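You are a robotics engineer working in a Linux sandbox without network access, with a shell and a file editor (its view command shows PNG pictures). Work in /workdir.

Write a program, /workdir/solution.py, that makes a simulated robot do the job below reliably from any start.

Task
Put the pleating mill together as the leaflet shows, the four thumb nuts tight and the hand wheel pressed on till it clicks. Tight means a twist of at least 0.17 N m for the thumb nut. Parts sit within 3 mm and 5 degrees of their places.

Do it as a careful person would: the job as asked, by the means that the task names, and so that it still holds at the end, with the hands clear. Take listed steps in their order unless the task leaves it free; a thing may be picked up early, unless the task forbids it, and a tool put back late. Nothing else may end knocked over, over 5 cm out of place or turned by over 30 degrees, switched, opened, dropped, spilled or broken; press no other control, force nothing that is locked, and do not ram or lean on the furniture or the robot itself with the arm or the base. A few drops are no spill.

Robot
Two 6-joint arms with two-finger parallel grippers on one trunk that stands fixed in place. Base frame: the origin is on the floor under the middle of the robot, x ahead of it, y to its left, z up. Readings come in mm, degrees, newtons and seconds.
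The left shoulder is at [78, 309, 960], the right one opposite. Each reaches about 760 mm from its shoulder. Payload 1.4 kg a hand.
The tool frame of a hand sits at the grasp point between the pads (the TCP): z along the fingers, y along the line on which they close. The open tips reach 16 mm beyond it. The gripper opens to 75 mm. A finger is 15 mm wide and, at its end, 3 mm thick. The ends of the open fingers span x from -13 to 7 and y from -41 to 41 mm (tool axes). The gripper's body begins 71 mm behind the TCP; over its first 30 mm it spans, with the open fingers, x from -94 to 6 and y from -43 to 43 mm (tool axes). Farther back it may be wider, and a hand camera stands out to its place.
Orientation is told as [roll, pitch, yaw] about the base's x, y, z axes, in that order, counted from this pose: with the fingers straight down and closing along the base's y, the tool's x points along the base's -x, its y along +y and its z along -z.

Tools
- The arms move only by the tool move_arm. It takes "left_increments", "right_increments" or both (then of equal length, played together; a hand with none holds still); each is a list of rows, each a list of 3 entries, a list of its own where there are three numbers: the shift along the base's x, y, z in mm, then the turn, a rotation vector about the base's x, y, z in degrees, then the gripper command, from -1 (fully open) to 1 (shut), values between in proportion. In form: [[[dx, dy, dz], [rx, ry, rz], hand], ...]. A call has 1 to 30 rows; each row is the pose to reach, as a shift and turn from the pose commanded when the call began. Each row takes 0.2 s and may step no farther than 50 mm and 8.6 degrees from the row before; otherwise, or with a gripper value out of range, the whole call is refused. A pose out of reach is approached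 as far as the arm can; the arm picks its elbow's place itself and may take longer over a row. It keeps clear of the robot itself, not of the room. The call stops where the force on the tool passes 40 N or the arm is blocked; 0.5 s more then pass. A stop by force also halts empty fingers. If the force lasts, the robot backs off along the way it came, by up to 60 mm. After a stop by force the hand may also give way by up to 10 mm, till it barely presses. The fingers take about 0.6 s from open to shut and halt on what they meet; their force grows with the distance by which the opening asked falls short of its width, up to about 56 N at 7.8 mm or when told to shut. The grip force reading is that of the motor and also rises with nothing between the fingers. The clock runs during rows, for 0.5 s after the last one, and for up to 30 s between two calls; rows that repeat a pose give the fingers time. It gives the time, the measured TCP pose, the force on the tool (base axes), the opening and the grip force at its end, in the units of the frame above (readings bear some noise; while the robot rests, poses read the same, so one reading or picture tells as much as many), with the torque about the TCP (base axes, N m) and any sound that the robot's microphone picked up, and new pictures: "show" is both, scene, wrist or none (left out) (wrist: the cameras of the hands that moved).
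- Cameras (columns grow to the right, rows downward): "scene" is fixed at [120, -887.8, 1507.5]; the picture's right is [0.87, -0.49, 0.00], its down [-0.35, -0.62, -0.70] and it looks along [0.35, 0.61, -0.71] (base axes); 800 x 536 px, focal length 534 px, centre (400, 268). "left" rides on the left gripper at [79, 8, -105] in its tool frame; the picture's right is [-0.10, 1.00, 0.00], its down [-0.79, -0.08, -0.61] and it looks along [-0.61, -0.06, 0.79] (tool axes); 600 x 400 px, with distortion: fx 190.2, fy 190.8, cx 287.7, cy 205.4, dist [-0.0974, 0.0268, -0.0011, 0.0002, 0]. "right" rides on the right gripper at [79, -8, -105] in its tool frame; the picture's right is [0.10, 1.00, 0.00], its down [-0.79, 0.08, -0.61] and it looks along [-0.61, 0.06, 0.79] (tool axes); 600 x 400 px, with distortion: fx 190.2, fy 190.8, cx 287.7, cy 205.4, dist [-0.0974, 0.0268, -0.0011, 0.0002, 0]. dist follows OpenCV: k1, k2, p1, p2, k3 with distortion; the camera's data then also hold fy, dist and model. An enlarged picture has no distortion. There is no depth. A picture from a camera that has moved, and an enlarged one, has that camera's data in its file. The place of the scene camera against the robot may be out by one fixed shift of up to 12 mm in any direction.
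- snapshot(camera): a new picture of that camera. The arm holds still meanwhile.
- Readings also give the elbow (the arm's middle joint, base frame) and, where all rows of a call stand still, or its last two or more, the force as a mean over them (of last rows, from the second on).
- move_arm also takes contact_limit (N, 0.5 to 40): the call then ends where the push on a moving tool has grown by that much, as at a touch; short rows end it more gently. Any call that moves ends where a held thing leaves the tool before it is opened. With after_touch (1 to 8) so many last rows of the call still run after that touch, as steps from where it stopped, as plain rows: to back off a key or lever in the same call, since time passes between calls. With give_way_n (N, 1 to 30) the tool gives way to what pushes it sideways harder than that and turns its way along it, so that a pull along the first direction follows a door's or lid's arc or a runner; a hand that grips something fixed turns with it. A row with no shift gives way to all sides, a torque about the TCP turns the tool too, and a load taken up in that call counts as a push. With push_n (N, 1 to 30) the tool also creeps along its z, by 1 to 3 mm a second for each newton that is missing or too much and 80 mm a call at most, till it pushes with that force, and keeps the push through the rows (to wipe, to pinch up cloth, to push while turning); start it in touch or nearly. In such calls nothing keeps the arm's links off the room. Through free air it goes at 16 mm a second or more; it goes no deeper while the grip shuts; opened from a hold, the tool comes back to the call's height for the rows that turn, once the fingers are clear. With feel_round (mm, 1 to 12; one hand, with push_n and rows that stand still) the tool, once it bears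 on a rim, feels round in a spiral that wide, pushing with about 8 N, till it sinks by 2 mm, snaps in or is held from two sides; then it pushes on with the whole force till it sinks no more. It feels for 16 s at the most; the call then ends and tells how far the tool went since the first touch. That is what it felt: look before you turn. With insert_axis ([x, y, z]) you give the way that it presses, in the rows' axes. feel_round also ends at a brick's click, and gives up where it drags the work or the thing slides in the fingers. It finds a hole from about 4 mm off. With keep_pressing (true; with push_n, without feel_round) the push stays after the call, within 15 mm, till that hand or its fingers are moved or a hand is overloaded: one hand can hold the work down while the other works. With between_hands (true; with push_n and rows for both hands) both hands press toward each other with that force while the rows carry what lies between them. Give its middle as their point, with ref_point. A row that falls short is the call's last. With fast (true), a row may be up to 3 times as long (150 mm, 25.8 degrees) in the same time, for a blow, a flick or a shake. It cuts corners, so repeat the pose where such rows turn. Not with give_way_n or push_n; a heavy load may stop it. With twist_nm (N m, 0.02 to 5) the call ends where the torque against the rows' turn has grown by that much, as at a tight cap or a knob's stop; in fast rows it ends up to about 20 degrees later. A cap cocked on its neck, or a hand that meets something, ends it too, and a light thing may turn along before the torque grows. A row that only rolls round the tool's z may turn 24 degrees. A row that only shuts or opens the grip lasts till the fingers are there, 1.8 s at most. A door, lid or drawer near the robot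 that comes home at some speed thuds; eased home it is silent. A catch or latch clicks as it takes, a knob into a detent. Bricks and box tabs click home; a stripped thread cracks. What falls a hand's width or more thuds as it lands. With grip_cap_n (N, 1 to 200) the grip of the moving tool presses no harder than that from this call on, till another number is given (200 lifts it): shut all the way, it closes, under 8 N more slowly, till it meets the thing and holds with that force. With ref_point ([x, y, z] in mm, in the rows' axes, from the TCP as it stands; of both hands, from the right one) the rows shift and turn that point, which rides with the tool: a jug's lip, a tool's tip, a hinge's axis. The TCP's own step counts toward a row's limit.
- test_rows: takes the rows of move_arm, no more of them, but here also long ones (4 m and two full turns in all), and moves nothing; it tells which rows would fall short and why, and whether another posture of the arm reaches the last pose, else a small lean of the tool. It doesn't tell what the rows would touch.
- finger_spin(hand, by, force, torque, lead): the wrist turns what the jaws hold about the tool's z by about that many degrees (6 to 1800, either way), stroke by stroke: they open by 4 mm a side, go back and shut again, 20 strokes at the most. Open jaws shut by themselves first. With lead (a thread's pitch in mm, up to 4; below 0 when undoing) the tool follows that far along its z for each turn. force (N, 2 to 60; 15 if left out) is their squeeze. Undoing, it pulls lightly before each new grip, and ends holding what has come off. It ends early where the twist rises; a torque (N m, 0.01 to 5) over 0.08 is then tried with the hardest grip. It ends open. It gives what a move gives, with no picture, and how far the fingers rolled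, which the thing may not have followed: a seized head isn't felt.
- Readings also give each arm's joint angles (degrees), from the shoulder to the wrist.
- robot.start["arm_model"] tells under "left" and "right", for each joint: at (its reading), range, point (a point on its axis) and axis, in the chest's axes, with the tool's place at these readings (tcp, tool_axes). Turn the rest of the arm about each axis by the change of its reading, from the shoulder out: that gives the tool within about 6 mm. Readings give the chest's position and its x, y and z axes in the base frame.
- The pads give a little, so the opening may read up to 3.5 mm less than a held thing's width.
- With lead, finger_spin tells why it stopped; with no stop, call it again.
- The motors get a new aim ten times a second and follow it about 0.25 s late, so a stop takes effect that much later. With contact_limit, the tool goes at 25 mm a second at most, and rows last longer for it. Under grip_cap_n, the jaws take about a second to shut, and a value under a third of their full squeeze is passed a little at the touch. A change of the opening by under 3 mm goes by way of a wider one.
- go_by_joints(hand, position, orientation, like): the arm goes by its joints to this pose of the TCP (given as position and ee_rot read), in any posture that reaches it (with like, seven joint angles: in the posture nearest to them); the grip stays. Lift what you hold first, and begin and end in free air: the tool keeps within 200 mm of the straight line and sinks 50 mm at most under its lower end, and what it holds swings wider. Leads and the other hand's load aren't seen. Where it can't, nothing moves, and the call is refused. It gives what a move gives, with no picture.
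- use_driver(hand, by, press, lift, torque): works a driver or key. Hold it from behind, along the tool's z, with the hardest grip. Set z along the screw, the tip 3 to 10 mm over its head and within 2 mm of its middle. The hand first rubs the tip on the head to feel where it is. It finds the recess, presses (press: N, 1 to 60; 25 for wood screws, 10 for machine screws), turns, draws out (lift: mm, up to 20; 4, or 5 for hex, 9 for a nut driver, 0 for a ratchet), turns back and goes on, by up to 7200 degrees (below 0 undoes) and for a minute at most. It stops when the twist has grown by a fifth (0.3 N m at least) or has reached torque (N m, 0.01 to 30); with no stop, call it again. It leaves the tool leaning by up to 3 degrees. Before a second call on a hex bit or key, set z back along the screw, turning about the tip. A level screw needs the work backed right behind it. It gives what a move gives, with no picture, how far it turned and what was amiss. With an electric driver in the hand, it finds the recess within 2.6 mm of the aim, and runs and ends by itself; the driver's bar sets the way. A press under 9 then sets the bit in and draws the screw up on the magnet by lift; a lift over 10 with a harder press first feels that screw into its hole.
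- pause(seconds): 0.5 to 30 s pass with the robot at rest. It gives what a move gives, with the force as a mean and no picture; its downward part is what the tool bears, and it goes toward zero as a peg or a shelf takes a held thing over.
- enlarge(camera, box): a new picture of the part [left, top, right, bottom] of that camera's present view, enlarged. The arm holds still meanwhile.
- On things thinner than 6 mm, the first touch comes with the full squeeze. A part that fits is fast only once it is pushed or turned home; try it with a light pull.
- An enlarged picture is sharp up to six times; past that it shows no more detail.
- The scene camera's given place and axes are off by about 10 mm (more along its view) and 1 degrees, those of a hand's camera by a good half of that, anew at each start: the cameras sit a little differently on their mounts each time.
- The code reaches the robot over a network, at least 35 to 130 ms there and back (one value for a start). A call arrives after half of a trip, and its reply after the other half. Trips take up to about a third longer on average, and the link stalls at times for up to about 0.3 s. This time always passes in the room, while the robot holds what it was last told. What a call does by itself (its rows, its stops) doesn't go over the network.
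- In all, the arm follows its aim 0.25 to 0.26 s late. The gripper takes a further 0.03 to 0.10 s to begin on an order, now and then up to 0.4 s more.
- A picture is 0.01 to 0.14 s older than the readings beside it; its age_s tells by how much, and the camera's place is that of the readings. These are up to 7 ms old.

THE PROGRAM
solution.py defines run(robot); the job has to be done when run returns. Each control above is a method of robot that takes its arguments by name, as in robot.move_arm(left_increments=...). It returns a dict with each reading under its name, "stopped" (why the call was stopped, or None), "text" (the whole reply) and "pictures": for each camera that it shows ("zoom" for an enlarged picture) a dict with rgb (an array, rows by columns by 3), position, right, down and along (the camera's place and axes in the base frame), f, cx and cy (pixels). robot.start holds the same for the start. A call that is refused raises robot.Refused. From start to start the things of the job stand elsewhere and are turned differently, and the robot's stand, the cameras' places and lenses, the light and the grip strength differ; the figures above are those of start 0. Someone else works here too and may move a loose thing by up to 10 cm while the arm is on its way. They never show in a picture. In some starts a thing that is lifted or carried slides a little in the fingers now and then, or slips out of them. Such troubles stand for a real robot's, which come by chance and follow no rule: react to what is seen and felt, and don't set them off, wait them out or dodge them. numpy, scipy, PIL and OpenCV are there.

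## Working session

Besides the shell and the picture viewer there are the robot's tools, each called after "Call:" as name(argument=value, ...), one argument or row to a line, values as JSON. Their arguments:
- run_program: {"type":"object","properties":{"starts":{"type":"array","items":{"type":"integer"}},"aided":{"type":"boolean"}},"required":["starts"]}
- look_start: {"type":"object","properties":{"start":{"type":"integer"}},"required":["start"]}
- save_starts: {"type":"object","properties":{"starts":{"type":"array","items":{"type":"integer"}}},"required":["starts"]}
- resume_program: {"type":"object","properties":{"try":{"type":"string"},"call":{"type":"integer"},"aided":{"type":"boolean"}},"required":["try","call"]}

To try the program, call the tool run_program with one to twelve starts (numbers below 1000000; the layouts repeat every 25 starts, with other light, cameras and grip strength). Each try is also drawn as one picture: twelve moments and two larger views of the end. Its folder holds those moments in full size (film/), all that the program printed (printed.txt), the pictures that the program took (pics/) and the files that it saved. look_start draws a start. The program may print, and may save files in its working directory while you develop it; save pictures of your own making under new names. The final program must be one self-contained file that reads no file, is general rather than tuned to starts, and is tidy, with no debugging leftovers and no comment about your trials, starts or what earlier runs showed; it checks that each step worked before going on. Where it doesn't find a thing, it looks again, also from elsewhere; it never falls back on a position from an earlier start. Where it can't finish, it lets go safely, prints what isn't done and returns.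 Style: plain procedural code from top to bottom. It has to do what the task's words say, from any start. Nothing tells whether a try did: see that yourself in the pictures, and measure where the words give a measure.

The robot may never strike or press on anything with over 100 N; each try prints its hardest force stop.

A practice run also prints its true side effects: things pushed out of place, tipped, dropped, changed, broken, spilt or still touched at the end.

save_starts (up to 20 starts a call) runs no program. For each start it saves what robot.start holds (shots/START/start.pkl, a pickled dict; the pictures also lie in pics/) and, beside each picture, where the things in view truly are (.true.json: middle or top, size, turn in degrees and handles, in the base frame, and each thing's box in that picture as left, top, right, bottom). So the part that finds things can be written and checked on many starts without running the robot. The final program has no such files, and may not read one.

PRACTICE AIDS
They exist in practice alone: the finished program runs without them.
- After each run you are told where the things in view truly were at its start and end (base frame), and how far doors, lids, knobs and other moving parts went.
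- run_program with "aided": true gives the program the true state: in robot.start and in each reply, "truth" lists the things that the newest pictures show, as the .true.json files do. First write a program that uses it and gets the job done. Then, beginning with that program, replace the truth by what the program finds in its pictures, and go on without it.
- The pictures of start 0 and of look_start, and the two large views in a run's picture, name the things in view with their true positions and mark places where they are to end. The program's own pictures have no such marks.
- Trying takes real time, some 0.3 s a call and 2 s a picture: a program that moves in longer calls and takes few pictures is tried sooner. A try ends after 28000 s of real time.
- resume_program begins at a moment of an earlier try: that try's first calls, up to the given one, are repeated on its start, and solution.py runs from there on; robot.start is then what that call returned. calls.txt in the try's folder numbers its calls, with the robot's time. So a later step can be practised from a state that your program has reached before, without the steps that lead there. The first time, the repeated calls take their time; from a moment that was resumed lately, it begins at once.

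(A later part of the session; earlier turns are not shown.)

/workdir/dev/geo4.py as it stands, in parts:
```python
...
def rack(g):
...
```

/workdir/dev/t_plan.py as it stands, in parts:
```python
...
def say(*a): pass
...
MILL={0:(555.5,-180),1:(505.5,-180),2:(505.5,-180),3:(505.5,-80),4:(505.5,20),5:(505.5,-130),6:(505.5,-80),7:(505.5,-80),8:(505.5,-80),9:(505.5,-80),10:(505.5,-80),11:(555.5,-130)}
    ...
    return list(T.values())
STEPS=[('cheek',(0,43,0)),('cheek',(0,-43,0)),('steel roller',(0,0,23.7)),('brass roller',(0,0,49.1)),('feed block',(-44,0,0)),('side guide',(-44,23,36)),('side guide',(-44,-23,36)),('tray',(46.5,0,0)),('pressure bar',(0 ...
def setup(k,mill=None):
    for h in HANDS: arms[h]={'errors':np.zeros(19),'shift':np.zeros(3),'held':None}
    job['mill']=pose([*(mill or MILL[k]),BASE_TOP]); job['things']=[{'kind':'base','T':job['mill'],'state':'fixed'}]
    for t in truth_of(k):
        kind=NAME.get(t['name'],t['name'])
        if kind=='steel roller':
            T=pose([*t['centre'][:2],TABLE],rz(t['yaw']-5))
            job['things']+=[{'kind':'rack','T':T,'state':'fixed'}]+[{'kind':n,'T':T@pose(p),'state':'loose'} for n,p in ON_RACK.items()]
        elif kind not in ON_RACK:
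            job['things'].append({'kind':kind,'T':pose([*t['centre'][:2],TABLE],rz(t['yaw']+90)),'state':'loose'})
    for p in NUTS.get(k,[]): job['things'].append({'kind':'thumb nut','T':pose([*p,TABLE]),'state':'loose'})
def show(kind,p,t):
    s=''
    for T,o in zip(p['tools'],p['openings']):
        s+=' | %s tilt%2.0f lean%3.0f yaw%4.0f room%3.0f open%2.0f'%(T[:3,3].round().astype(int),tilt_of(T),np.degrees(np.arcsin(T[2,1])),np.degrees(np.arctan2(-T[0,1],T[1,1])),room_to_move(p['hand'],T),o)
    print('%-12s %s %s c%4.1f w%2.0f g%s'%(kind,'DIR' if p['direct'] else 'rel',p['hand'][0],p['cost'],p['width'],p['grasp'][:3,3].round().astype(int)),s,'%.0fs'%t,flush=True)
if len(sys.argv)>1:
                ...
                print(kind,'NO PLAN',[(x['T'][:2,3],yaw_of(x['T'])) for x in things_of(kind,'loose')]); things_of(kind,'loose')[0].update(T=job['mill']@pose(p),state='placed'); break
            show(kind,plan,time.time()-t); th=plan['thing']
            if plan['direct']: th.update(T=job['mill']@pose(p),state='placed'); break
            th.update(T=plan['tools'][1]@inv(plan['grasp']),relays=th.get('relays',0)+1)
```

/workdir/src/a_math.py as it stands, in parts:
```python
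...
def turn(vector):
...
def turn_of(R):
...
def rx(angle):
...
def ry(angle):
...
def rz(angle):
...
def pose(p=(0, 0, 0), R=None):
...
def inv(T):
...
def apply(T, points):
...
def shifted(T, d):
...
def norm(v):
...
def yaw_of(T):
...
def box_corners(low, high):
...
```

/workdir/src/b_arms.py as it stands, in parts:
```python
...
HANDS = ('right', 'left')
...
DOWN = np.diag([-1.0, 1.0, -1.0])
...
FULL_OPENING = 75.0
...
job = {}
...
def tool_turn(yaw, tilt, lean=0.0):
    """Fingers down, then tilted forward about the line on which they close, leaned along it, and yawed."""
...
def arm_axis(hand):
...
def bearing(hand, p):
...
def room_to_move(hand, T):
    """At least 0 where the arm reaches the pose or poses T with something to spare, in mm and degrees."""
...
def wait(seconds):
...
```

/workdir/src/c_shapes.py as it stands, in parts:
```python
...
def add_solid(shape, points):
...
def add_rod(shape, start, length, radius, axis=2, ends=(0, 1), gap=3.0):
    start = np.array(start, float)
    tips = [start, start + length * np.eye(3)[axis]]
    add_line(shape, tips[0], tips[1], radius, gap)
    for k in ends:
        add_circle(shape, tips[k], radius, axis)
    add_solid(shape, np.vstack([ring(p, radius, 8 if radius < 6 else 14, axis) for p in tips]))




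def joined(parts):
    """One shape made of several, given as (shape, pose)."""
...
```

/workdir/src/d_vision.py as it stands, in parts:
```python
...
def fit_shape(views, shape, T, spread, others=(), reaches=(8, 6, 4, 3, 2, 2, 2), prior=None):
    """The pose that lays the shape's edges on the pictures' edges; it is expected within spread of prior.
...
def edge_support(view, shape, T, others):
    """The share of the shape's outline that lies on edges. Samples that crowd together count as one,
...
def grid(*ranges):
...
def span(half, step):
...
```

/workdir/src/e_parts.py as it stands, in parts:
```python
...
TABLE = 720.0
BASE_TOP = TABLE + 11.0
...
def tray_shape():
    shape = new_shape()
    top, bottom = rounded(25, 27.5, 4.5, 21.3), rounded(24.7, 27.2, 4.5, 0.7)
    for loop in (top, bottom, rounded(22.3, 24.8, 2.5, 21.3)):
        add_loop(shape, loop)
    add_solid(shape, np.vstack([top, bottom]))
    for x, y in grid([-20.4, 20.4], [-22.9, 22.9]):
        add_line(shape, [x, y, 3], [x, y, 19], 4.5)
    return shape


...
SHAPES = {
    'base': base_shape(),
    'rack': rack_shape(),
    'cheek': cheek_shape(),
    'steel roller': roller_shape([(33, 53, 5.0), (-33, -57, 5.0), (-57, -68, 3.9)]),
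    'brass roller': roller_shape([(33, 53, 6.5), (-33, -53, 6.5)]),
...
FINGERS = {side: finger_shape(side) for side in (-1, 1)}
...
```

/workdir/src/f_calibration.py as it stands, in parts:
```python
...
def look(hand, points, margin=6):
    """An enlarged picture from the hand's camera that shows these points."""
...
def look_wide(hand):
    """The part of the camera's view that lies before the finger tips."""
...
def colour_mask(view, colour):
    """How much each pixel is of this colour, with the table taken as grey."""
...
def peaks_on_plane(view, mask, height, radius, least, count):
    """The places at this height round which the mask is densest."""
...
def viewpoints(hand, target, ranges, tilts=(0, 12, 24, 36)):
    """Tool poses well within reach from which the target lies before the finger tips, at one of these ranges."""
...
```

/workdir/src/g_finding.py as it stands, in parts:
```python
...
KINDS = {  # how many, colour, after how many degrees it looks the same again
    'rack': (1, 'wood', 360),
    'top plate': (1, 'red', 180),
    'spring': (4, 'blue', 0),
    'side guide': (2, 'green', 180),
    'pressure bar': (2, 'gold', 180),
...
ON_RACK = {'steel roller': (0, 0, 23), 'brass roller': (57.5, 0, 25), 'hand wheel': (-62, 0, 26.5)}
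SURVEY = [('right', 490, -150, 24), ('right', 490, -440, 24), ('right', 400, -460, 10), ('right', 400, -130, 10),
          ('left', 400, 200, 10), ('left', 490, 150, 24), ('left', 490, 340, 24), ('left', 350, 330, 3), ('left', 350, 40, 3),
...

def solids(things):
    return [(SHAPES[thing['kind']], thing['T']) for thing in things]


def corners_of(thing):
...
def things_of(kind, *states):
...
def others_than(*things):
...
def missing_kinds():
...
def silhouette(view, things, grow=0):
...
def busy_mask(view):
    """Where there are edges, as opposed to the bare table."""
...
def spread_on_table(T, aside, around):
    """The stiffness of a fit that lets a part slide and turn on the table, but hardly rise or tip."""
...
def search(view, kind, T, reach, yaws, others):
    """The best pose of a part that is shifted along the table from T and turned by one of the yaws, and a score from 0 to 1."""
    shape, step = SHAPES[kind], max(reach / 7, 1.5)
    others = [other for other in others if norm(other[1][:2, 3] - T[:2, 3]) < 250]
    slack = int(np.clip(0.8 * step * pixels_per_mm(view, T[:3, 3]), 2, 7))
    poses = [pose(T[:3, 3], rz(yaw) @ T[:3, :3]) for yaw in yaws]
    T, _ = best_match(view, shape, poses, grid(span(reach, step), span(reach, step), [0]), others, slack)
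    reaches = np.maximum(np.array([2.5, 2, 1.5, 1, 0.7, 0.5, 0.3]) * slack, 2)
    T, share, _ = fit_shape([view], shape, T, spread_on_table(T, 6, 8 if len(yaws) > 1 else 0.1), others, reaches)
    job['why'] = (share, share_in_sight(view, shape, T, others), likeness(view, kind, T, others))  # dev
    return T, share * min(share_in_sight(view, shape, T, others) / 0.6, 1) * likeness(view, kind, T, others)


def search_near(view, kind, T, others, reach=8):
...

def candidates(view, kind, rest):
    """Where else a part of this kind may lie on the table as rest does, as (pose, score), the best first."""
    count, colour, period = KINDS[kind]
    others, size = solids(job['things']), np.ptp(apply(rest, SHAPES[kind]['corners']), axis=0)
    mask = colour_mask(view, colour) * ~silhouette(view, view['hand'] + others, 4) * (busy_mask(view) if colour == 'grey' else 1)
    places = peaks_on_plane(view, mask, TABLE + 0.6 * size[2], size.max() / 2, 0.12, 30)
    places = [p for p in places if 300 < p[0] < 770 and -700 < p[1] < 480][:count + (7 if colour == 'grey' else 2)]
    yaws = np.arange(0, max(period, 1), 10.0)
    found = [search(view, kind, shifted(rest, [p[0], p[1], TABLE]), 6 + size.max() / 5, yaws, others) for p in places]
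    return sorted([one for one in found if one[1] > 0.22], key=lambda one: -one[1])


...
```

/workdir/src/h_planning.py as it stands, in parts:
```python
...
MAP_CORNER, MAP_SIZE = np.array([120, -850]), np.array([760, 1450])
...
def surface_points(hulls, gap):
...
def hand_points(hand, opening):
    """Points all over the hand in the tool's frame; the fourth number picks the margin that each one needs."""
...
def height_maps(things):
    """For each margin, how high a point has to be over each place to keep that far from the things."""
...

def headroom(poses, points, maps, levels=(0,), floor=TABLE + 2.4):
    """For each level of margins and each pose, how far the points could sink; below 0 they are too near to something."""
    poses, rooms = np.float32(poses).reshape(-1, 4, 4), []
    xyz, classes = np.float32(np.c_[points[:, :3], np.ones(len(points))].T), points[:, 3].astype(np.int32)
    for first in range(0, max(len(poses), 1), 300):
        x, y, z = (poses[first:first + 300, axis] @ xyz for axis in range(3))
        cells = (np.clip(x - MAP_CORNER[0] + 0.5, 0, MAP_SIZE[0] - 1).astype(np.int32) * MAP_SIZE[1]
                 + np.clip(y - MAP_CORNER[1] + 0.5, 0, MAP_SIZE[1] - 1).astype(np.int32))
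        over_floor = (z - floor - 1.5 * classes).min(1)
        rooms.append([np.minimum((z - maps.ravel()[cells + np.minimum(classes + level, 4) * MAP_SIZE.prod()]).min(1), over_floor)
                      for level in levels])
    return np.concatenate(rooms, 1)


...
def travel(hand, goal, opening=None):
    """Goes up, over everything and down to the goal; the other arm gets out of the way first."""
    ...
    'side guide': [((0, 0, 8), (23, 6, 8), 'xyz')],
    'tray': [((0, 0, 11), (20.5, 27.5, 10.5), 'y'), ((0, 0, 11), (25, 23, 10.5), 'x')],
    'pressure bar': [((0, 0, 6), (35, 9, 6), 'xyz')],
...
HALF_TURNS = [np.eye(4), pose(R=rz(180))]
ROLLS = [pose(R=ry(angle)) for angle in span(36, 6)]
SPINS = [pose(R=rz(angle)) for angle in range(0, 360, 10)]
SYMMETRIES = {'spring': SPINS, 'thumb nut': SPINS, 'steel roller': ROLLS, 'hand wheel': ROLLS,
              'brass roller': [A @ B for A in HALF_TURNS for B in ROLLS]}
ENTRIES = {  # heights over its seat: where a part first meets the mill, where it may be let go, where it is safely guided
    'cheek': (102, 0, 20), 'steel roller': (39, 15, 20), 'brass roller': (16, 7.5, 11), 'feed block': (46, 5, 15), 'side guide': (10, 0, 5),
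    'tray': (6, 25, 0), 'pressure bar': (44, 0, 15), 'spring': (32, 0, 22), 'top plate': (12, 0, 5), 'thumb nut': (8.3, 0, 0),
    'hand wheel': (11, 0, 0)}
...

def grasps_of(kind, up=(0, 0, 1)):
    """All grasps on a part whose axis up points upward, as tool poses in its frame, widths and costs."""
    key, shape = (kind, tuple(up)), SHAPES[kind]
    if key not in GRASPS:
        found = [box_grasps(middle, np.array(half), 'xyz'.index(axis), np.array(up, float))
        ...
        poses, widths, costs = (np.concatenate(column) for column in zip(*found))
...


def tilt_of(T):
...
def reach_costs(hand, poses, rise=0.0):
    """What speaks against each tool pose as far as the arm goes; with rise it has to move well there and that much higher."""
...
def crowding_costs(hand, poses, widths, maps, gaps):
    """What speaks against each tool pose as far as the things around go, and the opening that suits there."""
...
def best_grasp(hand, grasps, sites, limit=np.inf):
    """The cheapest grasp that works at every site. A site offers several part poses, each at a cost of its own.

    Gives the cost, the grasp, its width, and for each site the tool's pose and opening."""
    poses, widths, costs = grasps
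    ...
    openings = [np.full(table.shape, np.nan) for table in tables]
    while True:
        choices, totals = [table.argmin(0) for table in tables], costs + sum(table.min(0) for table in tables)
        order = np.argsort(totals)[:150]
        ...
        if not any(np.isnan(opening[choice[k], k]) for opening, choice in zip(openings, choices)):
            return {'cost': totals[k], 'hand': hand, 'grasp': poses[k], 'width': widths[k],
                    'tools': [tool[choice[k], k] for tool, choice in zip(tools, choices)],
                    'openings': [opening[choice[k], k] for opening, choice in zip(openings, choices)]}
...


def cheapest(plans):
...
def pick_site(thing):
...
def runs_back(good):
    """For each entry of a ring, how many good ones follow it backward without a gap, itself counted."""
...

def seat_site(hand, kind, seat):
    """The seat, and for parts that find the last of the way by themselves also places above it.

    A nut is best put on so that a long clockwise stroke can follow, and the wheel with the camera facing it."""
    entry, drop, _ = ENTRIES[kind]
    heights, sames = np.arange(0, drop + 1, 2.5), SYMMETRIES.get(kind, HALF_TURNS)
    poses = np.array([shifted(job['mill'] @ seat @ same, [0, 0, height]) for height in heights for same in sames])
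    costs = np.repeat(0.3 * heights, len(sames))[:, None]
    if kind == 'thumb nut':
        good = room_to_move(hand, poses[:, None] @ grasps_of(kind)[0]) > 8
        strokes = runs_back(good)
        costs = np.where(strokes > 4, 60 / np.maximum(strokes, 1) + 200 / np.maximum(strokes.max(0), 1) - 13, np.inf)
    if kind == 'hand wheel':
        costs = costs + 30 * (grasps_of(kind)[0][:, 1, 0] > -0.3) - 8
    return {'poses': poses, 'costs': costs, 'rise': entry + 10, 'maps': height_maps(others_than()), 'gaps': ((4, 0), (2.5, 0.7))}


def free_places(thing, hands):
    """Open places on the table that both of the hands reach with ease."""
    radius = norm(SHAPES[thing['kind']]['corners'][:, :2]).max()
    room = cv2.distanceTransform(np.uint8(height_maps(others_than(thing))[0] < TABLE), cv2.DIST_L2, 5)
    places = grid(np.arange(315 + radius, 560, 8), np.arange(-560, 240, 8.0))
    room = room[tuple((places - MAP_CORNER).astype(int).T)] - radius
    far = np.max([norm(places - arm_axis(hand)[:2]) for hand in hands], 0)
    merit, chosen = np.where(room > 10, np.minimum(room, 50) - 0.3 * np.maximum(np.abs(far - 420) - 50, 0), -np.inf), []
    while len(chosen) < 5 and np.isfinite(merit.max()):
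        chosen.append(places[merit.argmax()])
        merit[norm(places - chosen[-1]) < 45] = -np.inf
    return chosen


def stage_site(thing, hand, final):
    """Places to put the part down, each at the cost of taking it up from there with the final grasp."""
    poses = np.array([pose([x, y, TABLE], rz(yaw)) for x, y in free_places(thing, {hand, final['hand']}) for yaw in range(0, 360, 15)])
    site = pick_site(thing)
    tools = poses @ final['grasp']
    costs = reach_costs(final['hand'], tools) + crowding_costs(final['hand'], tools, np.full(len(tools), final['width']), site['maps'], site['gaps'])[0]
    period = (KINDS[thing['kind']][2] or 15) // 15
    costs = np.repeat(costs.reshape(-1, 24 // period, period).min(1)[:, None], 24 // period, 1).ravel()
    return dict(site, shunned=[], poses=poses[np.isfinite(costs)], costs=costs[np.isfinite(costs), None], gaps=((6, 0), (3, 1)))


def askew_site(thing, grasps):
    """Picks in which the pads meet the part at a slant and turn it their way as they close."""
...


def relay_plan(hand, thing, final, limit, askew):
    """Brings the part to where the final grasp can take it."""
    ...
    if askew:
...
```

```bash
cd /workdir && python - <<'EOF'
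def sub(path, pairs):
    s=open(path).read()
    for a,b in pairs:
        assert s.count(a)==1, (path, s.count(a), a[:70])
        s=s.replace(a,b)
    open(path,'w').write(s)
open('dev/sub.py','w').write('''def sub(path, pairs):
    s=open(path).read()
    for a,b in pairs:
        assert s.count(a)==1, (path, s.count(a), a[:70])
        s=s.replace(a,b)
    open(path,'w').write(s)
def cut(path, start, end, new):
    s=open(path).read()
    assert s.count(start)==1, (path, s.count(start), start)
    a=s.index(start); b=s.index(end,a+1) if end else len(s)
    open(path,'w').write(s[:a]+new+s[b:])
''')
exec(open('dev/sub.py').read())
sub('src/e_parts.py',[("""    add_solid(shape, np.vstack([top, bottom]))
    for x, y in grid([-20.4""","""    add_solid(shape, np.vstack([bottom - [0, 0, 0.7], bottom + [0, 0, 1.8]]))
    for wall in (4 * np.arange(4)[:, None] + np.arange(1, 7)) % 16:
        add_solid(shape, np.vstack([top[wall], bottom[wall]]))
    for x, y in grid([-20.4""")])
sub('src/c_shapes.py',[("""for p in tips]))




def joined""","""for p in tips]))


def joined""")])
sub('src/h_planning.py',[
("""    'tray': [((0, 0, 11), (20.5, 27.5, 10.5), 'y'), ((0, 0, 11), (25, 23, 10.5), 'x')],""",
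"""    'tray': [((0, 0, 11), (20.5, 27.5, 10.5), 'y'), ((0, 0, 11), (25, 23, 10.5), 'x'), ((23.7, 0, 11), (1.3, 21, 10.5), 'x')],"""),
("""'hand wheel': ROLLS,
              'brass roller': [A @ B for A in HALF_TURNS for B in ROLLS]}""","""'brass roller': [A @ B for A in HALF_TURNS for B in ROLLS],
              'hand wheel': [pose(R=ry(angle)) for angle in range(0, 360, 6)]}"""),
("""    'tray': (6, 25, 0),""","""    'tray': (6, 0, 0),"""),
("""    Gives the cost, the grasp, its width, and for each site the tool's pose and opening.""","""    Gives the cost, the grasp, its width, and for each site the number of the pose, the tool's pose and its opening."""),
("""'grasp': poses[k], 'width': widths[k],
""","""'grasp': poses[k], 'width': widths[k], 'choices': [choice[k] for choice in choices],
"""),
])
cut('src/h_planning.py','def seat_site','def askew_site','''def seat_site(hand, kind, seat):
    """The places in which a part may be let go: its seat, or above it for parts that find the last of the way by themselves.

    The tray goes in with its front edge first. A nut is best put on so that a long clockwise stroke can follow,
    and the wheel with the camera facing it."""
    entry, drop, _ = ENTRIES[kind]
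    places = [(shifted(seat, [0, 0, height]), 0.3 * height) for height in np.arange(0, drop + 1, 2.5)]
    if kind == 'tray':
        places = [(seat @ pose([-25, 0, 0], ry(-pitch)) @ pose([25, 0, 0]), 0.03 * (pitch - 13) ** 2) for pitch in range(10, 26, 3)]
    sames = SYMMETRIES.get(kind, HALF_TURNS)
    poses = np.array([job['mill'] @ place @ same for place, _ in places for same in sames])
    costs = np.repeat([cost for _, cost in places], len(sames))[:, None]
    if kind == 'thumb nut':
        strokes = runs_back(room_to_move(hand, poses[:, None] @ grasps_of(kind)[0]) > 8)
        costs = np.where(strokes > 4, 60 / np.maximum(strokes, 1) + 200 / np.maximum(strokes.max(0), 1) - 13, np.inf)
    if kind == 'hand wheel':
        costs = costs + 30 * (grasps_of(kind)[0][:, 1, 0] > -0.3) - 8
    return {'poses': poses, 'costs': costs, 'rise': entry + 10, 'maps': height_maps(others_than()), 'gaps': ((4, 0), (2.5, 0.7)),
            'parts': [(place, same) for place, _ in places for same in sames]}


def free_places(thing, hands):
    """Open places that the hands reach with ease, in the part of the table on which things were found."""
    radius = norm(SHAPES[thing['kind']]['corners'][:, :2]).max()
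    room = cv2.distanceTransform(np.uint8(height_maps(others_than(thing))[0] < TABLE), cv2.DIST_L2, 5)
    places = grid(np.arange(job['front'] + radius, 600, 8), np.arange(-560, 300, 8.0))
    room = room[tuple((places - MAP_CORNER).astype(int).T)] - radius
    far = np.max([norm(places - arm_axis(hand)[:2]) for hand in hands], 0)
    merit, chosen = np.where(room > 10, np.minimum(room, 50) - 0.3 * np.maximum(np.abs(far - 420) - 50, 0), -np.inf), []
    while len(chosen) < 5 and np.isfinite(merit.max()):
        chosen.append(places[merit.argmax()])
        merit[norm(places - chosen[-1]) < 45] = -np.inf
    return chosen


def table_site(thing, hands, up):
    """Free places on which the part could lie with this axis up."""
    poses = [pose([x, y, TABLE], rz(yaw)) @ rest_pose(thing['kind'], up) for x, y in free_places(thing, hands) for yaw in range(0, 360, 15)]
    return dict(pick_site(thing), shunned=[], poses=np.reshape(poses, (-1, 4, 4)), gaps=((6, 0), (3, 1)))


def stage_site(thing, hand, then):
    """Places to put the part down, each at the cost of taking it up from there with the grasp of the plan then."""
    site = table_site(thing, {hand, then['hand']}, then['up'])
    tools = site['poses'] @ then['grasp']
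    crowding = crowding_costs(then['hand'], tools, np.full(len(tools), then['width']), site['maps'], pick_site(thing)['gaps'])[0]
    period = (KINDS[thing['kind']][2] or 15) // 15 if then['up'] == UPRIGHT else 24
    costs = (reach_costs(then['hand'], tools) + crowding).reshape(-1, 24 // period, period)
    costs = np.repeat(costs.min(1, keepdims=True), 24 // period, 1).ravel()
    return dict(site, poses=site['poses'][np.isfinite(costs)], costs=costs[np.isfinite(costs), None])


''')
cut('src/h_planning.py','def relay_plan',None,'''def grasps_between(kind, up, other_up):
    """The grasps that come from above in both ways of lying."""
    grasps = grasps_of(kind, up)
    return [column[grasps[0][:, :3, 2] @ other_up < -0.55] for column in grasps]


def relay_plan(hand, thing, then, limit, askew):
    """Brings the part to where the grasp of the plan then can take it."""
    up = up_of(thing['T'])
    grasps = grasps_between(thing['kind'], up, then['up'])
    if norm(thing['T'][:2, 3] - arm_axis(hand)[:2]) > 740:
        return None
    if askew:
        grasps = [column[(grasps[0][:, :3, 2] @ up > -0.94) & (grasps[0][:, :3, 0] @ up < 0)] for column in grasps]
    site = askew_site(thing, grasps) if askew else pick_site(thing)
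    tools = site['tools'] if askew else np.array(site['poses'])[:, None] @ grasps[0]
    keep, stage = np.isfinite(reach_costs(hand, tools).min(0)), stage_site(thing, hand, then)
    if not keep.any() or not len(stage['poses']):
        return None
    return best_grasp(hand, [column[keep] for column in grasps], [dict(site, tools=tools[:, keep]), stage], limit)


def best_relay(things, then, best):
    """The plan best, or a cheaper one that brings one of the things to where the plan then can begin."""
    for askew, least in ((False, 5), (True, 10)):
        for thing in things:
            for hand in HANDS:
                extra = then['cost'] - 2 + 6 * thing.get('relays', 0)
                limit = (best['cost'] if best else np.inf) - extra
                plan = relay_plan(hand, thing, then, limit, askew) if limit > least else None
                if plan:
                    best = dict(plan, cost=plan['cost'] + extra, thing=thing, askew=askew)
    return best


def righting_plans(thing, final):
    """For each side on which the part can lie, the best way to stand it upright from a good place."""
    for up in FALLEN.get(thing['kind'], ()):
        grasps = grasps_between(thing['kind'], up, UPRIGHT)
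        sites = {hand: [table_site(thing, {hand}, up), stage_site(thing, hand, final)] for hand in HANDS}
        plan = cheapest(best_grasp(hand, grasps, sites[hand]) for hand in HANDS if len(sites[hand][1]['poses']))
        if plan:
            yield dict(plan, up=up)


def plan_step(kind, seat):
    """The best way to get a part of this kind toward its seat: straight there, or first to a better place on the table."""
    sites = {hand: seat_site(hand, kind, seat) for hand in HANDS}
    final = cheapest(best_grasp(hand, grasps_of(kind), [sites[hand]]) for hand in HANDS)
    if final is None:
        return None
    best, final['up'] = None, UPRIGHT
    things = sorted(things_of(kind, 'loose'), key=lambda thing: norm(thing['T'][:2, 3] - arm_axis(final['hand'])[:2]))
    for thing in things:
        for hand in HANDS if up_of(thing['T']) == UPRIGHT else ():
            plan = best_grasp(hand, grasps_of(kind), [pick_site(thing), sites[hand]], best['cost'] if best else np.inf)
            if plan:
                place, same = sites[hand]['parts'][plan['choices'][1]]
                best = dict(plan, thing=thing, place=place, same=same)
    best = best_relay(things, final, best)
    fallen = [thing for thing in things if up_of(thing['T']) != UPRIGHT]
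    for then in righting_plans(fallen[0], final) if fallen and not best else ():
        best = best_relay(fallen, then, best)
    return best
''')
sub('src/h_planning.py',[("def grasps_of(kind, up=(0, 0, 1)):","def grasps_of(kind, up=UPRIGHT):"),("key, shape = (kind, tuple(up)), SHAPES[kind]","key, shape = (kind, up), SHAPES[kind]"),
("    while True:\n        choices, totals","    while True:\n        choices, totals")])
sub('src/g_finding.py',[
("""SURVEY = [""","""UPRIGHT = (0, 0, 1)
FALLEN = {  # the axes that may point up once a part has fallen over
    'cheek': [(0, 1, 0), (1, 0, 0), (0, 0, -1)], 'feed block': [(0, 1, 0), (1, 0, 0)], 'side guide': [(0, 1, 0)], 'pressure bar': [(0, 1, 0)],
    'tray': [(0, 1, 0), (1, 0, 0), (0, 0, -1)], 'spring': [(1, 0, 0)], 'thumb nut': [(1, 0, 0), (0, 0, -1)], 'hand wheel': [(0, -1, 0), (0, 1, 0)]}
SURVEY = ["""),
("""def solids(things):""","""def up_of(T):
    \"\"\"The axis of a part that points up.\"\"\"
    return tuple(int(share) for share in np.round(T[2, :3] / np.abs(T[2, :3]).max() / 1.999))


def rest_pose(kind, up):
    \"\"\"The pose of a part that lies on the plane z = 0 with this axis up, its middle over the origin.\"\"\"
    R = rx(180) if up[2] < 0 else turn(90 * np.cross(up, UPRIGHT))
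    corners = SHAPES[kind]['corners'] @ R.T
    return pose(-np.r_[(corners.min(0) + corners.max(0))[:2] / 2, corners[:, 2].min()], R)


def solids(things):"""),
("""    T, share, _ = fit_shape([view], shape, T, spread_on_table(T, 6, 8 if len(yaws) > 1 else 0.1), others, reaches)
""","""    T = fit_shape([view], shape, T, spread_on_table(T, 6, 8 if len(yaws) > 1 else 0.1), others, reaches)[0]
    share = edge_support(view, shape, T, others)
"""),
])
s=open('dev/t_plan.py').read()
s=s.replace("('tray',(46.5,0,0))","('tray',(47.4,0,0))").replace("(x,y,100)","(x,y,94.4)").replace("plan['direct']","'place' in plan").replace("p['direct']","'place' in p").replace("job['mill']=pose([*(mill or MILL[k]),BASE_TOP]);","job['mill']=pose([*(mill or MILL[k]),BASE_TOP]); job['front']=job['mill'][0,3]-185;")
s=s.replace("""            show(kind,plan,time.time()-t); th""","""            if os.environ.get('ALL') or kind=='tray' or plan['cost']>22 or plan.get('askew'): show(kind,plan,time.time()-t)
            if kind=='tray' and 'place' in plan: print('   pitch',turn_of(plan['place']))
            th""")
open('dev/t_plan.py','w').write(s)
EOF
cat > dev/t_tray.py <<'EOF'
import sys; sys.argv=sys.argv[:1]
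exec(open('dev/t_plan.py').read())
for mill in [(x,y) for x in (505.5,555.5) for y in (-180,-130,-80,-30,20)]:
    setup(3,mill); job['things']=job['things'][:1]+[{'kind':k,'T':job['mill']@pose(p),'state':'placed'} for k,p in STEPS[:7]]
    for h in HANDS:
        site=seat_site(h,'tray',pose((47.4,0,0))); p=best_grasp(h,grasps_of('tray'),[site])
        if p: print(mill,'pitch %.0f'%turn_of(site['parts'][p['choices'][0]][0])[1],end=' '); show('tray',p,0)
        else: print(mill,h,None)
EOF
python dev/t_tray.py
```

```text
(505.5, -180) pitch -16 tray         rel r c 7.9 w55 g[-19   0  20]  | [ 565 -180  763] tilt12 lean  0 yaw   0 room 18 open63 0s
(505.5, -180) left None
(505.5, -130) pitch -10 tray         rel r c 9.1 w 3 g[24 -9 23]  | [ 572 -139  762] tilt16 lean-10 yaw  90 room 37 open 8 0s
(505.5, -130) left None
(505.5, -80) pitch -10 tray         rel r c 9.4 w 3 g[24  7 22]  | [572 -73 761] tilt22 lean-10 yaw  90 room 26 open 8 0s
(505.5, -80) pitch -25 tray         rel l c20.0 w 3 g[24  5 32]  | [558 -75 781] tilt32 lean 25 yaw -90 room 12 open11 0s
(505.5, -30) pitch -10 tray         rel r c12.0 w 3 g[24 10 29]  | [571 -20 768] tilt30 lean-10 yaw  90 room 19 open11 0s
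(505.5, -30) pitch -25 tray         rel l c17.1 w 3 g[24  5 32]  | [558 -25 781] tilt32 lean 25 yaw -90 room 43 open11 0s
(505.5, 20) pitch -25 tray         rel r c17.1 w 3 g[24 -5 32]  | [558  15 781] tilt32 lean-25 yaw  90 room 49 open11 0s
(505.5, 20) pitch -10 tray         rel l c12.0 w 3 g[ 24 -10  26]  | [571  10 765] tilt30 lean 10 yaw -90 room 15 open11 0s
(555.5, -180) pitch -13 tray         rel r c13.4 w 3 g[24  5 32]  | [ 618 -175  773] tilt27 lean-13 yaw  90 room 23 open 8 0s
(555.5, -180) left None
(555.5, -130) pitch -13 tray         rel r c15.4 w 3 g[24  5 32]  | [ 618 -125  773] tilt27 lean-13 yaw  90 room 13 open 8 0s
(555.5, -130) left None
(555.5, -80) pitch -25 tray         rel r c17.1 w 3 g[24 -5 32]  | [608 -85 781] tilt32 lean-25 yaw  90 room 52 open11 0s
(555.5, -80) left None
(555.5, -30) pitch -25 tray         rel r c17.1 w 3 g[24 -5 32]  | [608 -35 781] tilt32 lean-25 yaw  90 room 31 open11 0s
(555.5, -30) left None
(555.5, 20) pitch -25 tray         rel r c21.9 w 3 g[24 -5 32]  | [608  15 781] tilt32 lean-25 yaw  90 room  7 open11 0s
(555.5, 20) pitch -25 tray         rel l c17.2 w 3 g[24  5 32]  | [608  25 781] tilt32 lean 25 yaw -90 room 27 open11 0s
```

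```bash
cd /workdir && (OMP_NUM_THREADS=1 python dev/t_plan.py 0 1 2 3 4 5 > /tmp/p0.txt 2>&1 & OMP_NUM_THREADS=1 python dev/t_plan.py 6 7 8 9 10 11 > /tmp/p1.txt 2>&1; wait); cat /tmp/p0.txt /tmp/p1.txt | cut -c1-190
```

```text
layout 0 (555.5, -180)
cheek        rel r c14.2 w18 g[19  0 51]  | [633 -29 771] tilt41 lean-20 yaw  83 room 20 open40 | [ 411 -470  771] tilt36 lean -0 yaw-105 room 52 open30 4s
tray         DIR r c14.0 w 3 g[24  5 32]  | [ 499 -493  752] tilt24 lean -0 yaw-103 room 60 open23 | [ 618 -175  773] tilt27 lean-13 yaw  90 room 23 open 8 10s
   pitch [  0. -13.   0.]
thumb nut    rel r c29.3 w23 g[ 9  0 23]  | [664 -99 743] tilt49 lean 10 yaw -40 room  2 open45 | [ 387 -552  743] tilt48 lean -0 yaw-120 room 32 open35 3s
layout 1 (505.5, -180)
tray         DIR r c 9.4 w 3 g[24 -9 23]  | [ 512 -460  743] tilt12 lean -0 yaw -92 room 55 open23 | [ 572 -189  762] tilt16 lean-10 yaw  90 room 50 open 8 5s
   pitch [  0. -10.   0.]
layout 2 (505.5, -180)
tray         rel r c11.9 w55 g[ 3  0 20]  | [ 599 -588  740] tilt36 lean -0 yaw -12 room 23 open75 | [ 389 -413  740] tilt36 lean -0 yaw-105 room 32 open67 3s
tray         DIR r c 8.0 w55 g[-19   0  20]  | [ 383 -434  740] tilt 4 lean  0 yaw-105 room 81 open75 | [ 565 -180  763] tilt12 lean  0 yaw   0 room 18 open63 4s
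   pitch [  0. -16.   0.]
pressure bar NO PLAN [(array([703., -88.]), np.float64(106.0))]
layout 3 (505.5, -80)
tray         rel r c16.5 w 3 g[24 16 22]  | [ 656 -429  742] tilt40 lean  0 yaw  26 room 17 open23 | [ 379 -544  742] tilt40 lean  0 yaw -90 room 99 open15 4s
tray         DIR r c 9.9 w 3 g[24  7 22]  | [ 332 -567  742] tilt20 lean -0 yaw -90 room115 open23 | [572 -73 761] tilt22 lean-10 yaw  90 room 26 open 8 6s
   pitch [  0. -10.   0.]
layout 4 (505.5, 20)
tray         rel r c17.2 w55 g[15  0 22]  | [629 -74 742] tilt36 lean -0 yaw  12 room 24 open75 | [341 -92 742] tilt36 lean -0 yaw -15 room 80 open67 6s
tray         DIR l c12.7 w 3 g[ 24 -10  26]  | [ 376 -112  746] tilt28 lean  0 yaw-105 room 56 open23 | [571  10 765] tilt30 lean 10 yaw -90 room 15 open11 9s
   pitch [  0. -10.   0.]
layout 5 (505.5, -130)
cheek        rel r c14.8 w18 g[24  0 47]  | [662 -80 766] tilt41 lean-19 yaw  59 room 23 open54 | [340   1 767] tilt32 lean -0 yaw -45 room 27 open30 5s
tray         DIR r c10.3 w 3 g[24  7 22]  | [ 527 -551  742] tilt20 lean -0 yaw -95 room 17 open23 | [ 572 -123  761] tilt22 lean-10 yaw  90 room 42 open 8 6s
   pitch [  0. -10.   0.]
layout 6 (505.5, -80)
tray         rel r c12.5 w55 g[ 1  0 22]  | [ 584 -503  742] tilt24 lean -0 yaw  -4 room 24 open75 | [ 420 -400  742] tilt24 lean -0 yaw-105 room 40 open67 7s
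tray         DIR r c 9.9 w 3 g[24  7 22]  | [ 420 -425  742] tilt20 lean -0 yaw -15 room108 open23 | [572 -73 761] tilt22 lean-10 yaw  90 room 26 open 8 5s
   pitch [  0. -10.   0.]
layout 7 (505.5, -80)
tray         DIR r c 9.9 w 3 g[24  7 22]  | [ 357 -367  742] tilt20 lean -0 yaw -91 room 67 open23 | [572 -73 761] tilt22 lean-10 yaw  90 room 26 open 8 5s
   pitch [  0. -10.   0.]
pressure bar rel r c19.7 w18 g[-4  0 20]  | [ 668 -147  740] tilt40 lean  0 yaw  10 room 26 open74 | [ 352 -560  740] tilt40 lean  0 yaw  -0 room 88 open30 4s
pressure bar rel l c26.3 w18 g[-30   0  18]  | [677  33 738] tilt48 lean  0 yaw -36 room  5 open40 | [372  66 738] tilt48 lean  0 yaw-120 room 27 open30 2s
layout 8 (505.5, -80)
tray         DIR r c11.9 w 3 g[24 10 29]  | [ 604 -491  749] tilt28 lean -0 yaw  10 room 19 open23 | [571 -70 768] tilt30 lean-10 yaw  90 room 37 open11 4s
   pitch [  0. -10.   0.]
layout 9 (505.5, -80)
cheek        rel r c12.4 w18 g[-19   0  46]  | [ 669 -145  766] tilt40 lean  0 yaw   9 room 24 open54 | [ 497 -472  766] tilt40 lean  0 yaw  -0 room118 open30 3s
tray         DIR r c 9.9 w 3 g[24  7 22]  | [ 415 -515  742] tilt20 lean -0 yaw  22 room122 open23 | [572 -73 761] tilt22 lean-10 yaw  90 room 26 open 8 6s
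   pitch [  0. -10.   0.]
layout 10 (505.5, -80)
tray         rel r c14.3 w50 g[  0 -15  20]  | [ 658 -156  740] tilt36 lean -0 yaw   5 room 22 open70 | [ 363 -547  740] tilt36 lean -0 yaw-120 room 48 open62 5s
tray         DIR r c 9.9 w 3 g[24  7 22]  | [ 332 -554  742] tilt20 lean -0 yaw-120 room 71 open23 | [572 -73 761] tilt22 lean-10 yaw  90 room 26 open 8 6s
   pitch [  0. -10.   0.]
pressure bar rel l c21.8 w18 g[-17   0  19]  | [660 102 739] tilt44 lean  0 yaw -48 room 18 open74 | [342 -17 739] tilt44 lean  0 yaw  30 room 49 open30 4s
layout 11 (555.5, -130)
cheek        rel l c15.2 w18 g[25  0 46]  | [698 199 766] tilt43 lean 20 yaw -52 room 22 open54 | [419 -19 766] tilt36 lean -0 yaw-120 room 58 open30 3s
tray         DIR r c16.0 w 3 g[24  5 32]  | [ 500 -252  752] tilt24 lean -0 yaw -84 room 40 open23 | [ 618 -125  773] tilt27 lean-13 yaw  90 room 13 open 8 10s
   pitch [  0. -13.   0.]
pressure bar rel l c20.3 w18 g[-4  0 20]  | [628  56 740] tilt40 lean  0 yaw -55 room 17 open74 | [402  -8 740] tilt40 lean  0 yaw  -0 room110 open30 4s
```

```bash
cd /workdir && python - <<'EOF'
exec(open('dev/sub.py').read())
cut('src/g_finding.py','def candidates',None,'''def places_of(view, kind, fallen):
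    """Where else the view has the colour of this kind. A part that has fallen may also lie on the base or the rack."""
    count, colour, _ = KINDS[kind]
    size = np.ptp(SHAPES[kind]['corners'], axis=0)
    grounds = things_of('base') * (colour != 'red') + things_of('rack') * (colour != 'wood') if fallen else []
    mask = colour_mask(view, colour) * ~silhouette(view, view['hand'] + solids(others_than(*grounds)), 4)
    places = peaks_on_plane(view, mask * (busy_mask(view) if colour == 'grey' else 1), TABLE + 0.6 * size[2], size.max() / 2, 0.12, 30)
    places = [p for p in places if 280 < p[0] < 770 and -700 < p[1] < 500][:count + (7 if colour == 'grey' else 2)]
    for p in places:
        p[2] = TABLE
        for ground in grounds:
            low, high = np.sort(apply(inv(ground['T']), [p]) - SHAPES[ground['kind']]['hulls'][0], 0)[[0, -1]]
            p[2] += (high - low)[2] * np.all(low[:2] * high[:2] < 0)
    return places


def search_rests(view, kind, p, fallen):
    """The best pose and score of a part that stands near p or, if it may have fallen, lies there in any way."""
    others, reach = solids(others_than()), 6 + np.ptp(SHAPES[kind]['corners'], axis=0).max() / 5
    found = [search(view, kind, shifted(rest_pose(kind, up), p), reach, np.arange(0, max(KINDS[kind][2], 1) if up == UPRIGHT else 360, 10.0), others)
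             for up in [UPRIGHT] + FALLEN.get(kind, []) * fallen]
    return max(found, key=lambda one: one[1] + 0.02 * (up_of(one[0]) == UPRIGHT))


def look_at(hand, kind, T, around=14):
    corners = apply(T, SHAPES[kind]['corners'])
    return look(hand, box_corners(corners.min(0) - [around, around, 0], corners.max(0) + [around, around, 0]))


def is_taken(T):
    return any(norm(thing['T'][:3, 3] - T[:3, 3]) < 14 for thing in others_than())


def confirm(hand, kind, T, fallen):
    """Takes a closer look at a candidate, and adds it to the things if it holds up."""
    view, corners = look_at(hand, kind, T, 28), apply(T, SHAPES[kind]['corners'])
    found = [search_near(view, kind, T, solids(others_than()), 5)]
    if fallen:
        found.append(search_rests(view, kind, np.r_[corners.mean(0)[:2], corners[:, 2].min()], fallen))
    T, score = max(found, key=lambda one: one[1])
    say('confirm', kind, T[:3, 3], up_of(T), yaw_of(T), score, np.array(job['why']))  # dev
    if score < 0.31 or is_taken(T):
        return
    job['things'].append({'kind': kind, 'T': T, 'state': 'fixed' if kind == 'rack' else 'loose'})
    for name, p in ON_RACK.items() if kind == 'rack' else ():
        if name in missing_kinds() and (not fallen or search_near(view, name, T @ pose(p), solids(others_than()))[1] > 0.25):
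            job['things'].append({'kind': name, 'T': T @ pose(p), 'state': 'loose'})


def find_in_view(hand, fallen):
    view = look_wide(hand)
    for kind in KINDS:
        if kind in missing_kinds() and (fallen or kind not in ON_RACK):
            found = [search_rests(view, kind, p, fallen) for p in places_of(view, kind, fallen)]
            for T, score in sorted(found, key=lambda one: -one[1]):
                if score > 0.18 and kind in missing_kinds() and not is_taken(T):
                    say('candidate', kind, T[:3, 3], score)  # dev
                    confirm(hand, kind, T, fallen)


def survey(fallen, near=None):
    """Looks over the table till every part is found, first where one was last known to be."""
    stops = [(hand, pose([x, y, 985], tool_turn(0, tilt))) for hand, x, y, tilt in SURVEY]
    if near is not None:
        hand = min(HANDS, key=lambda hand: norm(arm_axis(hand)[:2] - near[:2]))
        poses = viewpoints(hand, np.r_[near[:2], TABLE], (290, 340, 400), (0, 12, 24, 36, 48))
        stops.sort(key=lambda stop: norm(apply(stop[1], [-40, 0, 240])[:2] - near[:2]))
        stops = [(hand, T) for T in poses[np.argsort(tilt_of(poses) + 0.2 * poses[:, 2, 3] + 20 * poses[:, 0, 0])[:1]]] + stops
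    for hand, T in stops:
        if missing_kinds():
            travel(hand, T, FULL_OPENING)
            wait(0.5)
            find_in_view(hand, fallen)
''')
sub('src/h_planning.py',[
("""    room = cv2.distanceTransform(np.uint8(height_maps(others_than(thing))[0] < TABLE), cv2.DIST_L2, 5)
    places = grid(np.arange(job['front'] + radius, 600, 8), np.arange(-560, 300, 8.0))
""","""    room = cv2.distanceTransform(np.uint8(height_maps(others_than(thing))[0] < TABLE) & job['table'], cv2.DIST_L2, 5)
    places = grid(np.arange(315 + radius, 600, 8), np.arange(-560, 300, 8.0))
"""),
('''"""Open places that the hands reach with ease, in the part of the table on which things were found."""''','''"""Open places on the table that the hands reach with ease."""'''),
("def headroom(",'''def table_map():
    """Where the table is sure to be: amid the things that stand on it."""
    table, points = np.zeros(MAP_SIZE, np.uint8), np.vstack([corners_of(thing) for thing in job['things']])
    cv2.fillConvexPoly(table, cv2.convexHull(np.int32(points[:, :2] - MAP_CORNER)[:, ::-1].copy()), 1)
    return cv2.dilate(table, np.ones((17, 17)))


def headroom('''),
])
open('src/h_planning.py','a').write('''

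def rake_plans(hand, thing):
    """Ways to draw a part nearer with the closed finger tips, one for each direction that is free."""
    corners, tips = corners_of(thing), FINGERS[1]['hulls'][0] * [[[1, 1, 1]], [[1, -1, 1]]]
    middle, points = corners.mean(0), hand_points(hand, 0)
    aim, skin = bearing(hand, middle), surface_points([apply(thing['T'], hull) for hull in SHAPES[thing['kind']]['hulls']], 4)
    around, beside = height_maps(others_than()), height_maps(others_than(thing))
    hands = np.array([pose(R=rz(aim + swing) @ ry(-tilt) @ rz(roll) @ DOWN) @ pose([0, 0, -16])
                      for swing, tilt, roll in grid(span(40, 20), np.arange(16, 56, 4), span(120, 15))])
    hands[:, 2, 3] += corners[:, 2].min() + 4.5 - (hands[:, 2, :3] @ tips.reshape(-1, 3).T + hands[:, 2, 3:]).min(1)
    for course in span(75, 15):
        way = rz(aim + course) @ [-1, 0, 0]
        free = headroom([pose(length * way) for length in range(5, 75, 5)], np.c_[skin, np.ones(len(skin))], beside, floor=0)[0] >= 0
        length = 5 * np.cumprod(free).sum() - 5
        behind = np.max(-(skin - middle)[norm(np.cross(skin - middle, way)[:, 2:]) < 9] @ way, initial=0)
        starts = np.concatenate([hands + pose(np.r_[middle[:2], 0] - (behind + gap) * way) - np.eye(4) for gap in range(6, 40, 4)])
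        path = np.array([starts + pose(share * (length + 8) * way) - np.eye(4) for share in np.linspace(0, 1, 5)])
        costs = reach_costs(hand, starts) + reach_costs(hand, path[-1]) / 2 - 0.3 * length * np.cos(np.radians(course))
        rows = np.argsort(costs)[:1500]
        rows = rows[np.isfinite(costs[rows]) & (length > 15)]
        rows = rows[headroom(starts[rows], points, around, (1,))[0] >= 0]
        rows = rows[(headroom(path[1:, rows], points, beside, (1,))[0].reshape(4, -1) >= 0).all(0)]
        if len(rows):
            yield {'cost': costs[rows[0]], 'hand': hand, 'thing': thing, 'tools': path[[0, -1], rows[0]], 'shift': length * way}
''')
s=open('dev/t_plan.py').read()
s=s.replace(" job['front']=job['mill'][0,3]-185;","").replace("def show(","    job['table']=table_map()\ndef show(")
open('dev/t_plan.py','w').write(s)
EOF
cat > dev/t_rake.py <<'EOF'
import sys; sys.argv=sys.argv[:1]
exec(open('dev/t_plan.py').read())
def report(th):
    t=time.time(); P=[p for h in HANDS for p in rake_plans(h,th)]; p=cheapest(P)
    print(th['kind'],th['T'][:2,3],len(P),'plans %.0fs'%(time.time()-t),end=' ')
    if p: T=p['tools'][0]; print(p['hand'],'c%.1f'%p['cost'],p['shift'],T[:3,3],'tilt%2.0f lean%3.0f room%3.0f'%(tilt_of(T),np.degrees(np.arcsin(T[2,1])),room_to_move(p['hand'],T)))
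    else: print()
for k in (0,2,7,11):
    setup(k)
    job['things']+=[{'kind':kk,'T':job['mill']@pose(p),'state':'placed'} for kk,p in STEPS[:8]]
    far=sorted([t for t in job['things'] if t['state']=='loose'],key=lambda t:-min(norm(t['T'][:2,3]-arm_axis(h)[:2]) for h in HANDS))[:2]
    for th in far: report(th)
EOF
python dev/t_rake.py
```

```text
thumb nut [ 726. -379.] 11 plans 2s right c-11.5 [-64.55   7.66   0.  ] [ 755.54 -382.5   737.99] tilt48 lean 46 room 12
cheek [637. -11.] 7 plans 2s right c-4.9 [ -3.55 -59.89   0.  ] [630.97  37.8  739.16] tilt40 lean-38 room 24
pressure bar [703. -88.] 11 plans 2s right c-10.6 [-61.73 -20.35   0.  ] [724.6  -80.88 736.24] tilt52 lean-52 room 14
side guide [626.  -6.] 22 plans 3s right c-15.7 [-57.68 -29.96   0.  ] [641.97  -1.33 739.72] tilt36 lean-35 room 17
pressure bar [692.   8.] 3 plans 1s left c0.5 [-49.03 -34.59   0.  ] [713.53  32.54 736.99] tilt48 lean-48 room  7
pressure bar [ 672. -146.] 11 plans 2s right c-14.4 [-56.78 -31.64   0.  ] [ 689.46 -132.98  740.18] tilt44 lean  0 room 16
cheek [710. 178.] 5 plans 2s left c-3.9 [-36.69  53.65   0.  ] [737.19 122.45 736.24] tilt52 lean 52 room 10
pressure bar [631.  53.] 12 plans 2s left c-8.2 [-23.94  60.43   0.  ] [640.34   9.66 740.87] tilt40 lean-19 room  9
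```

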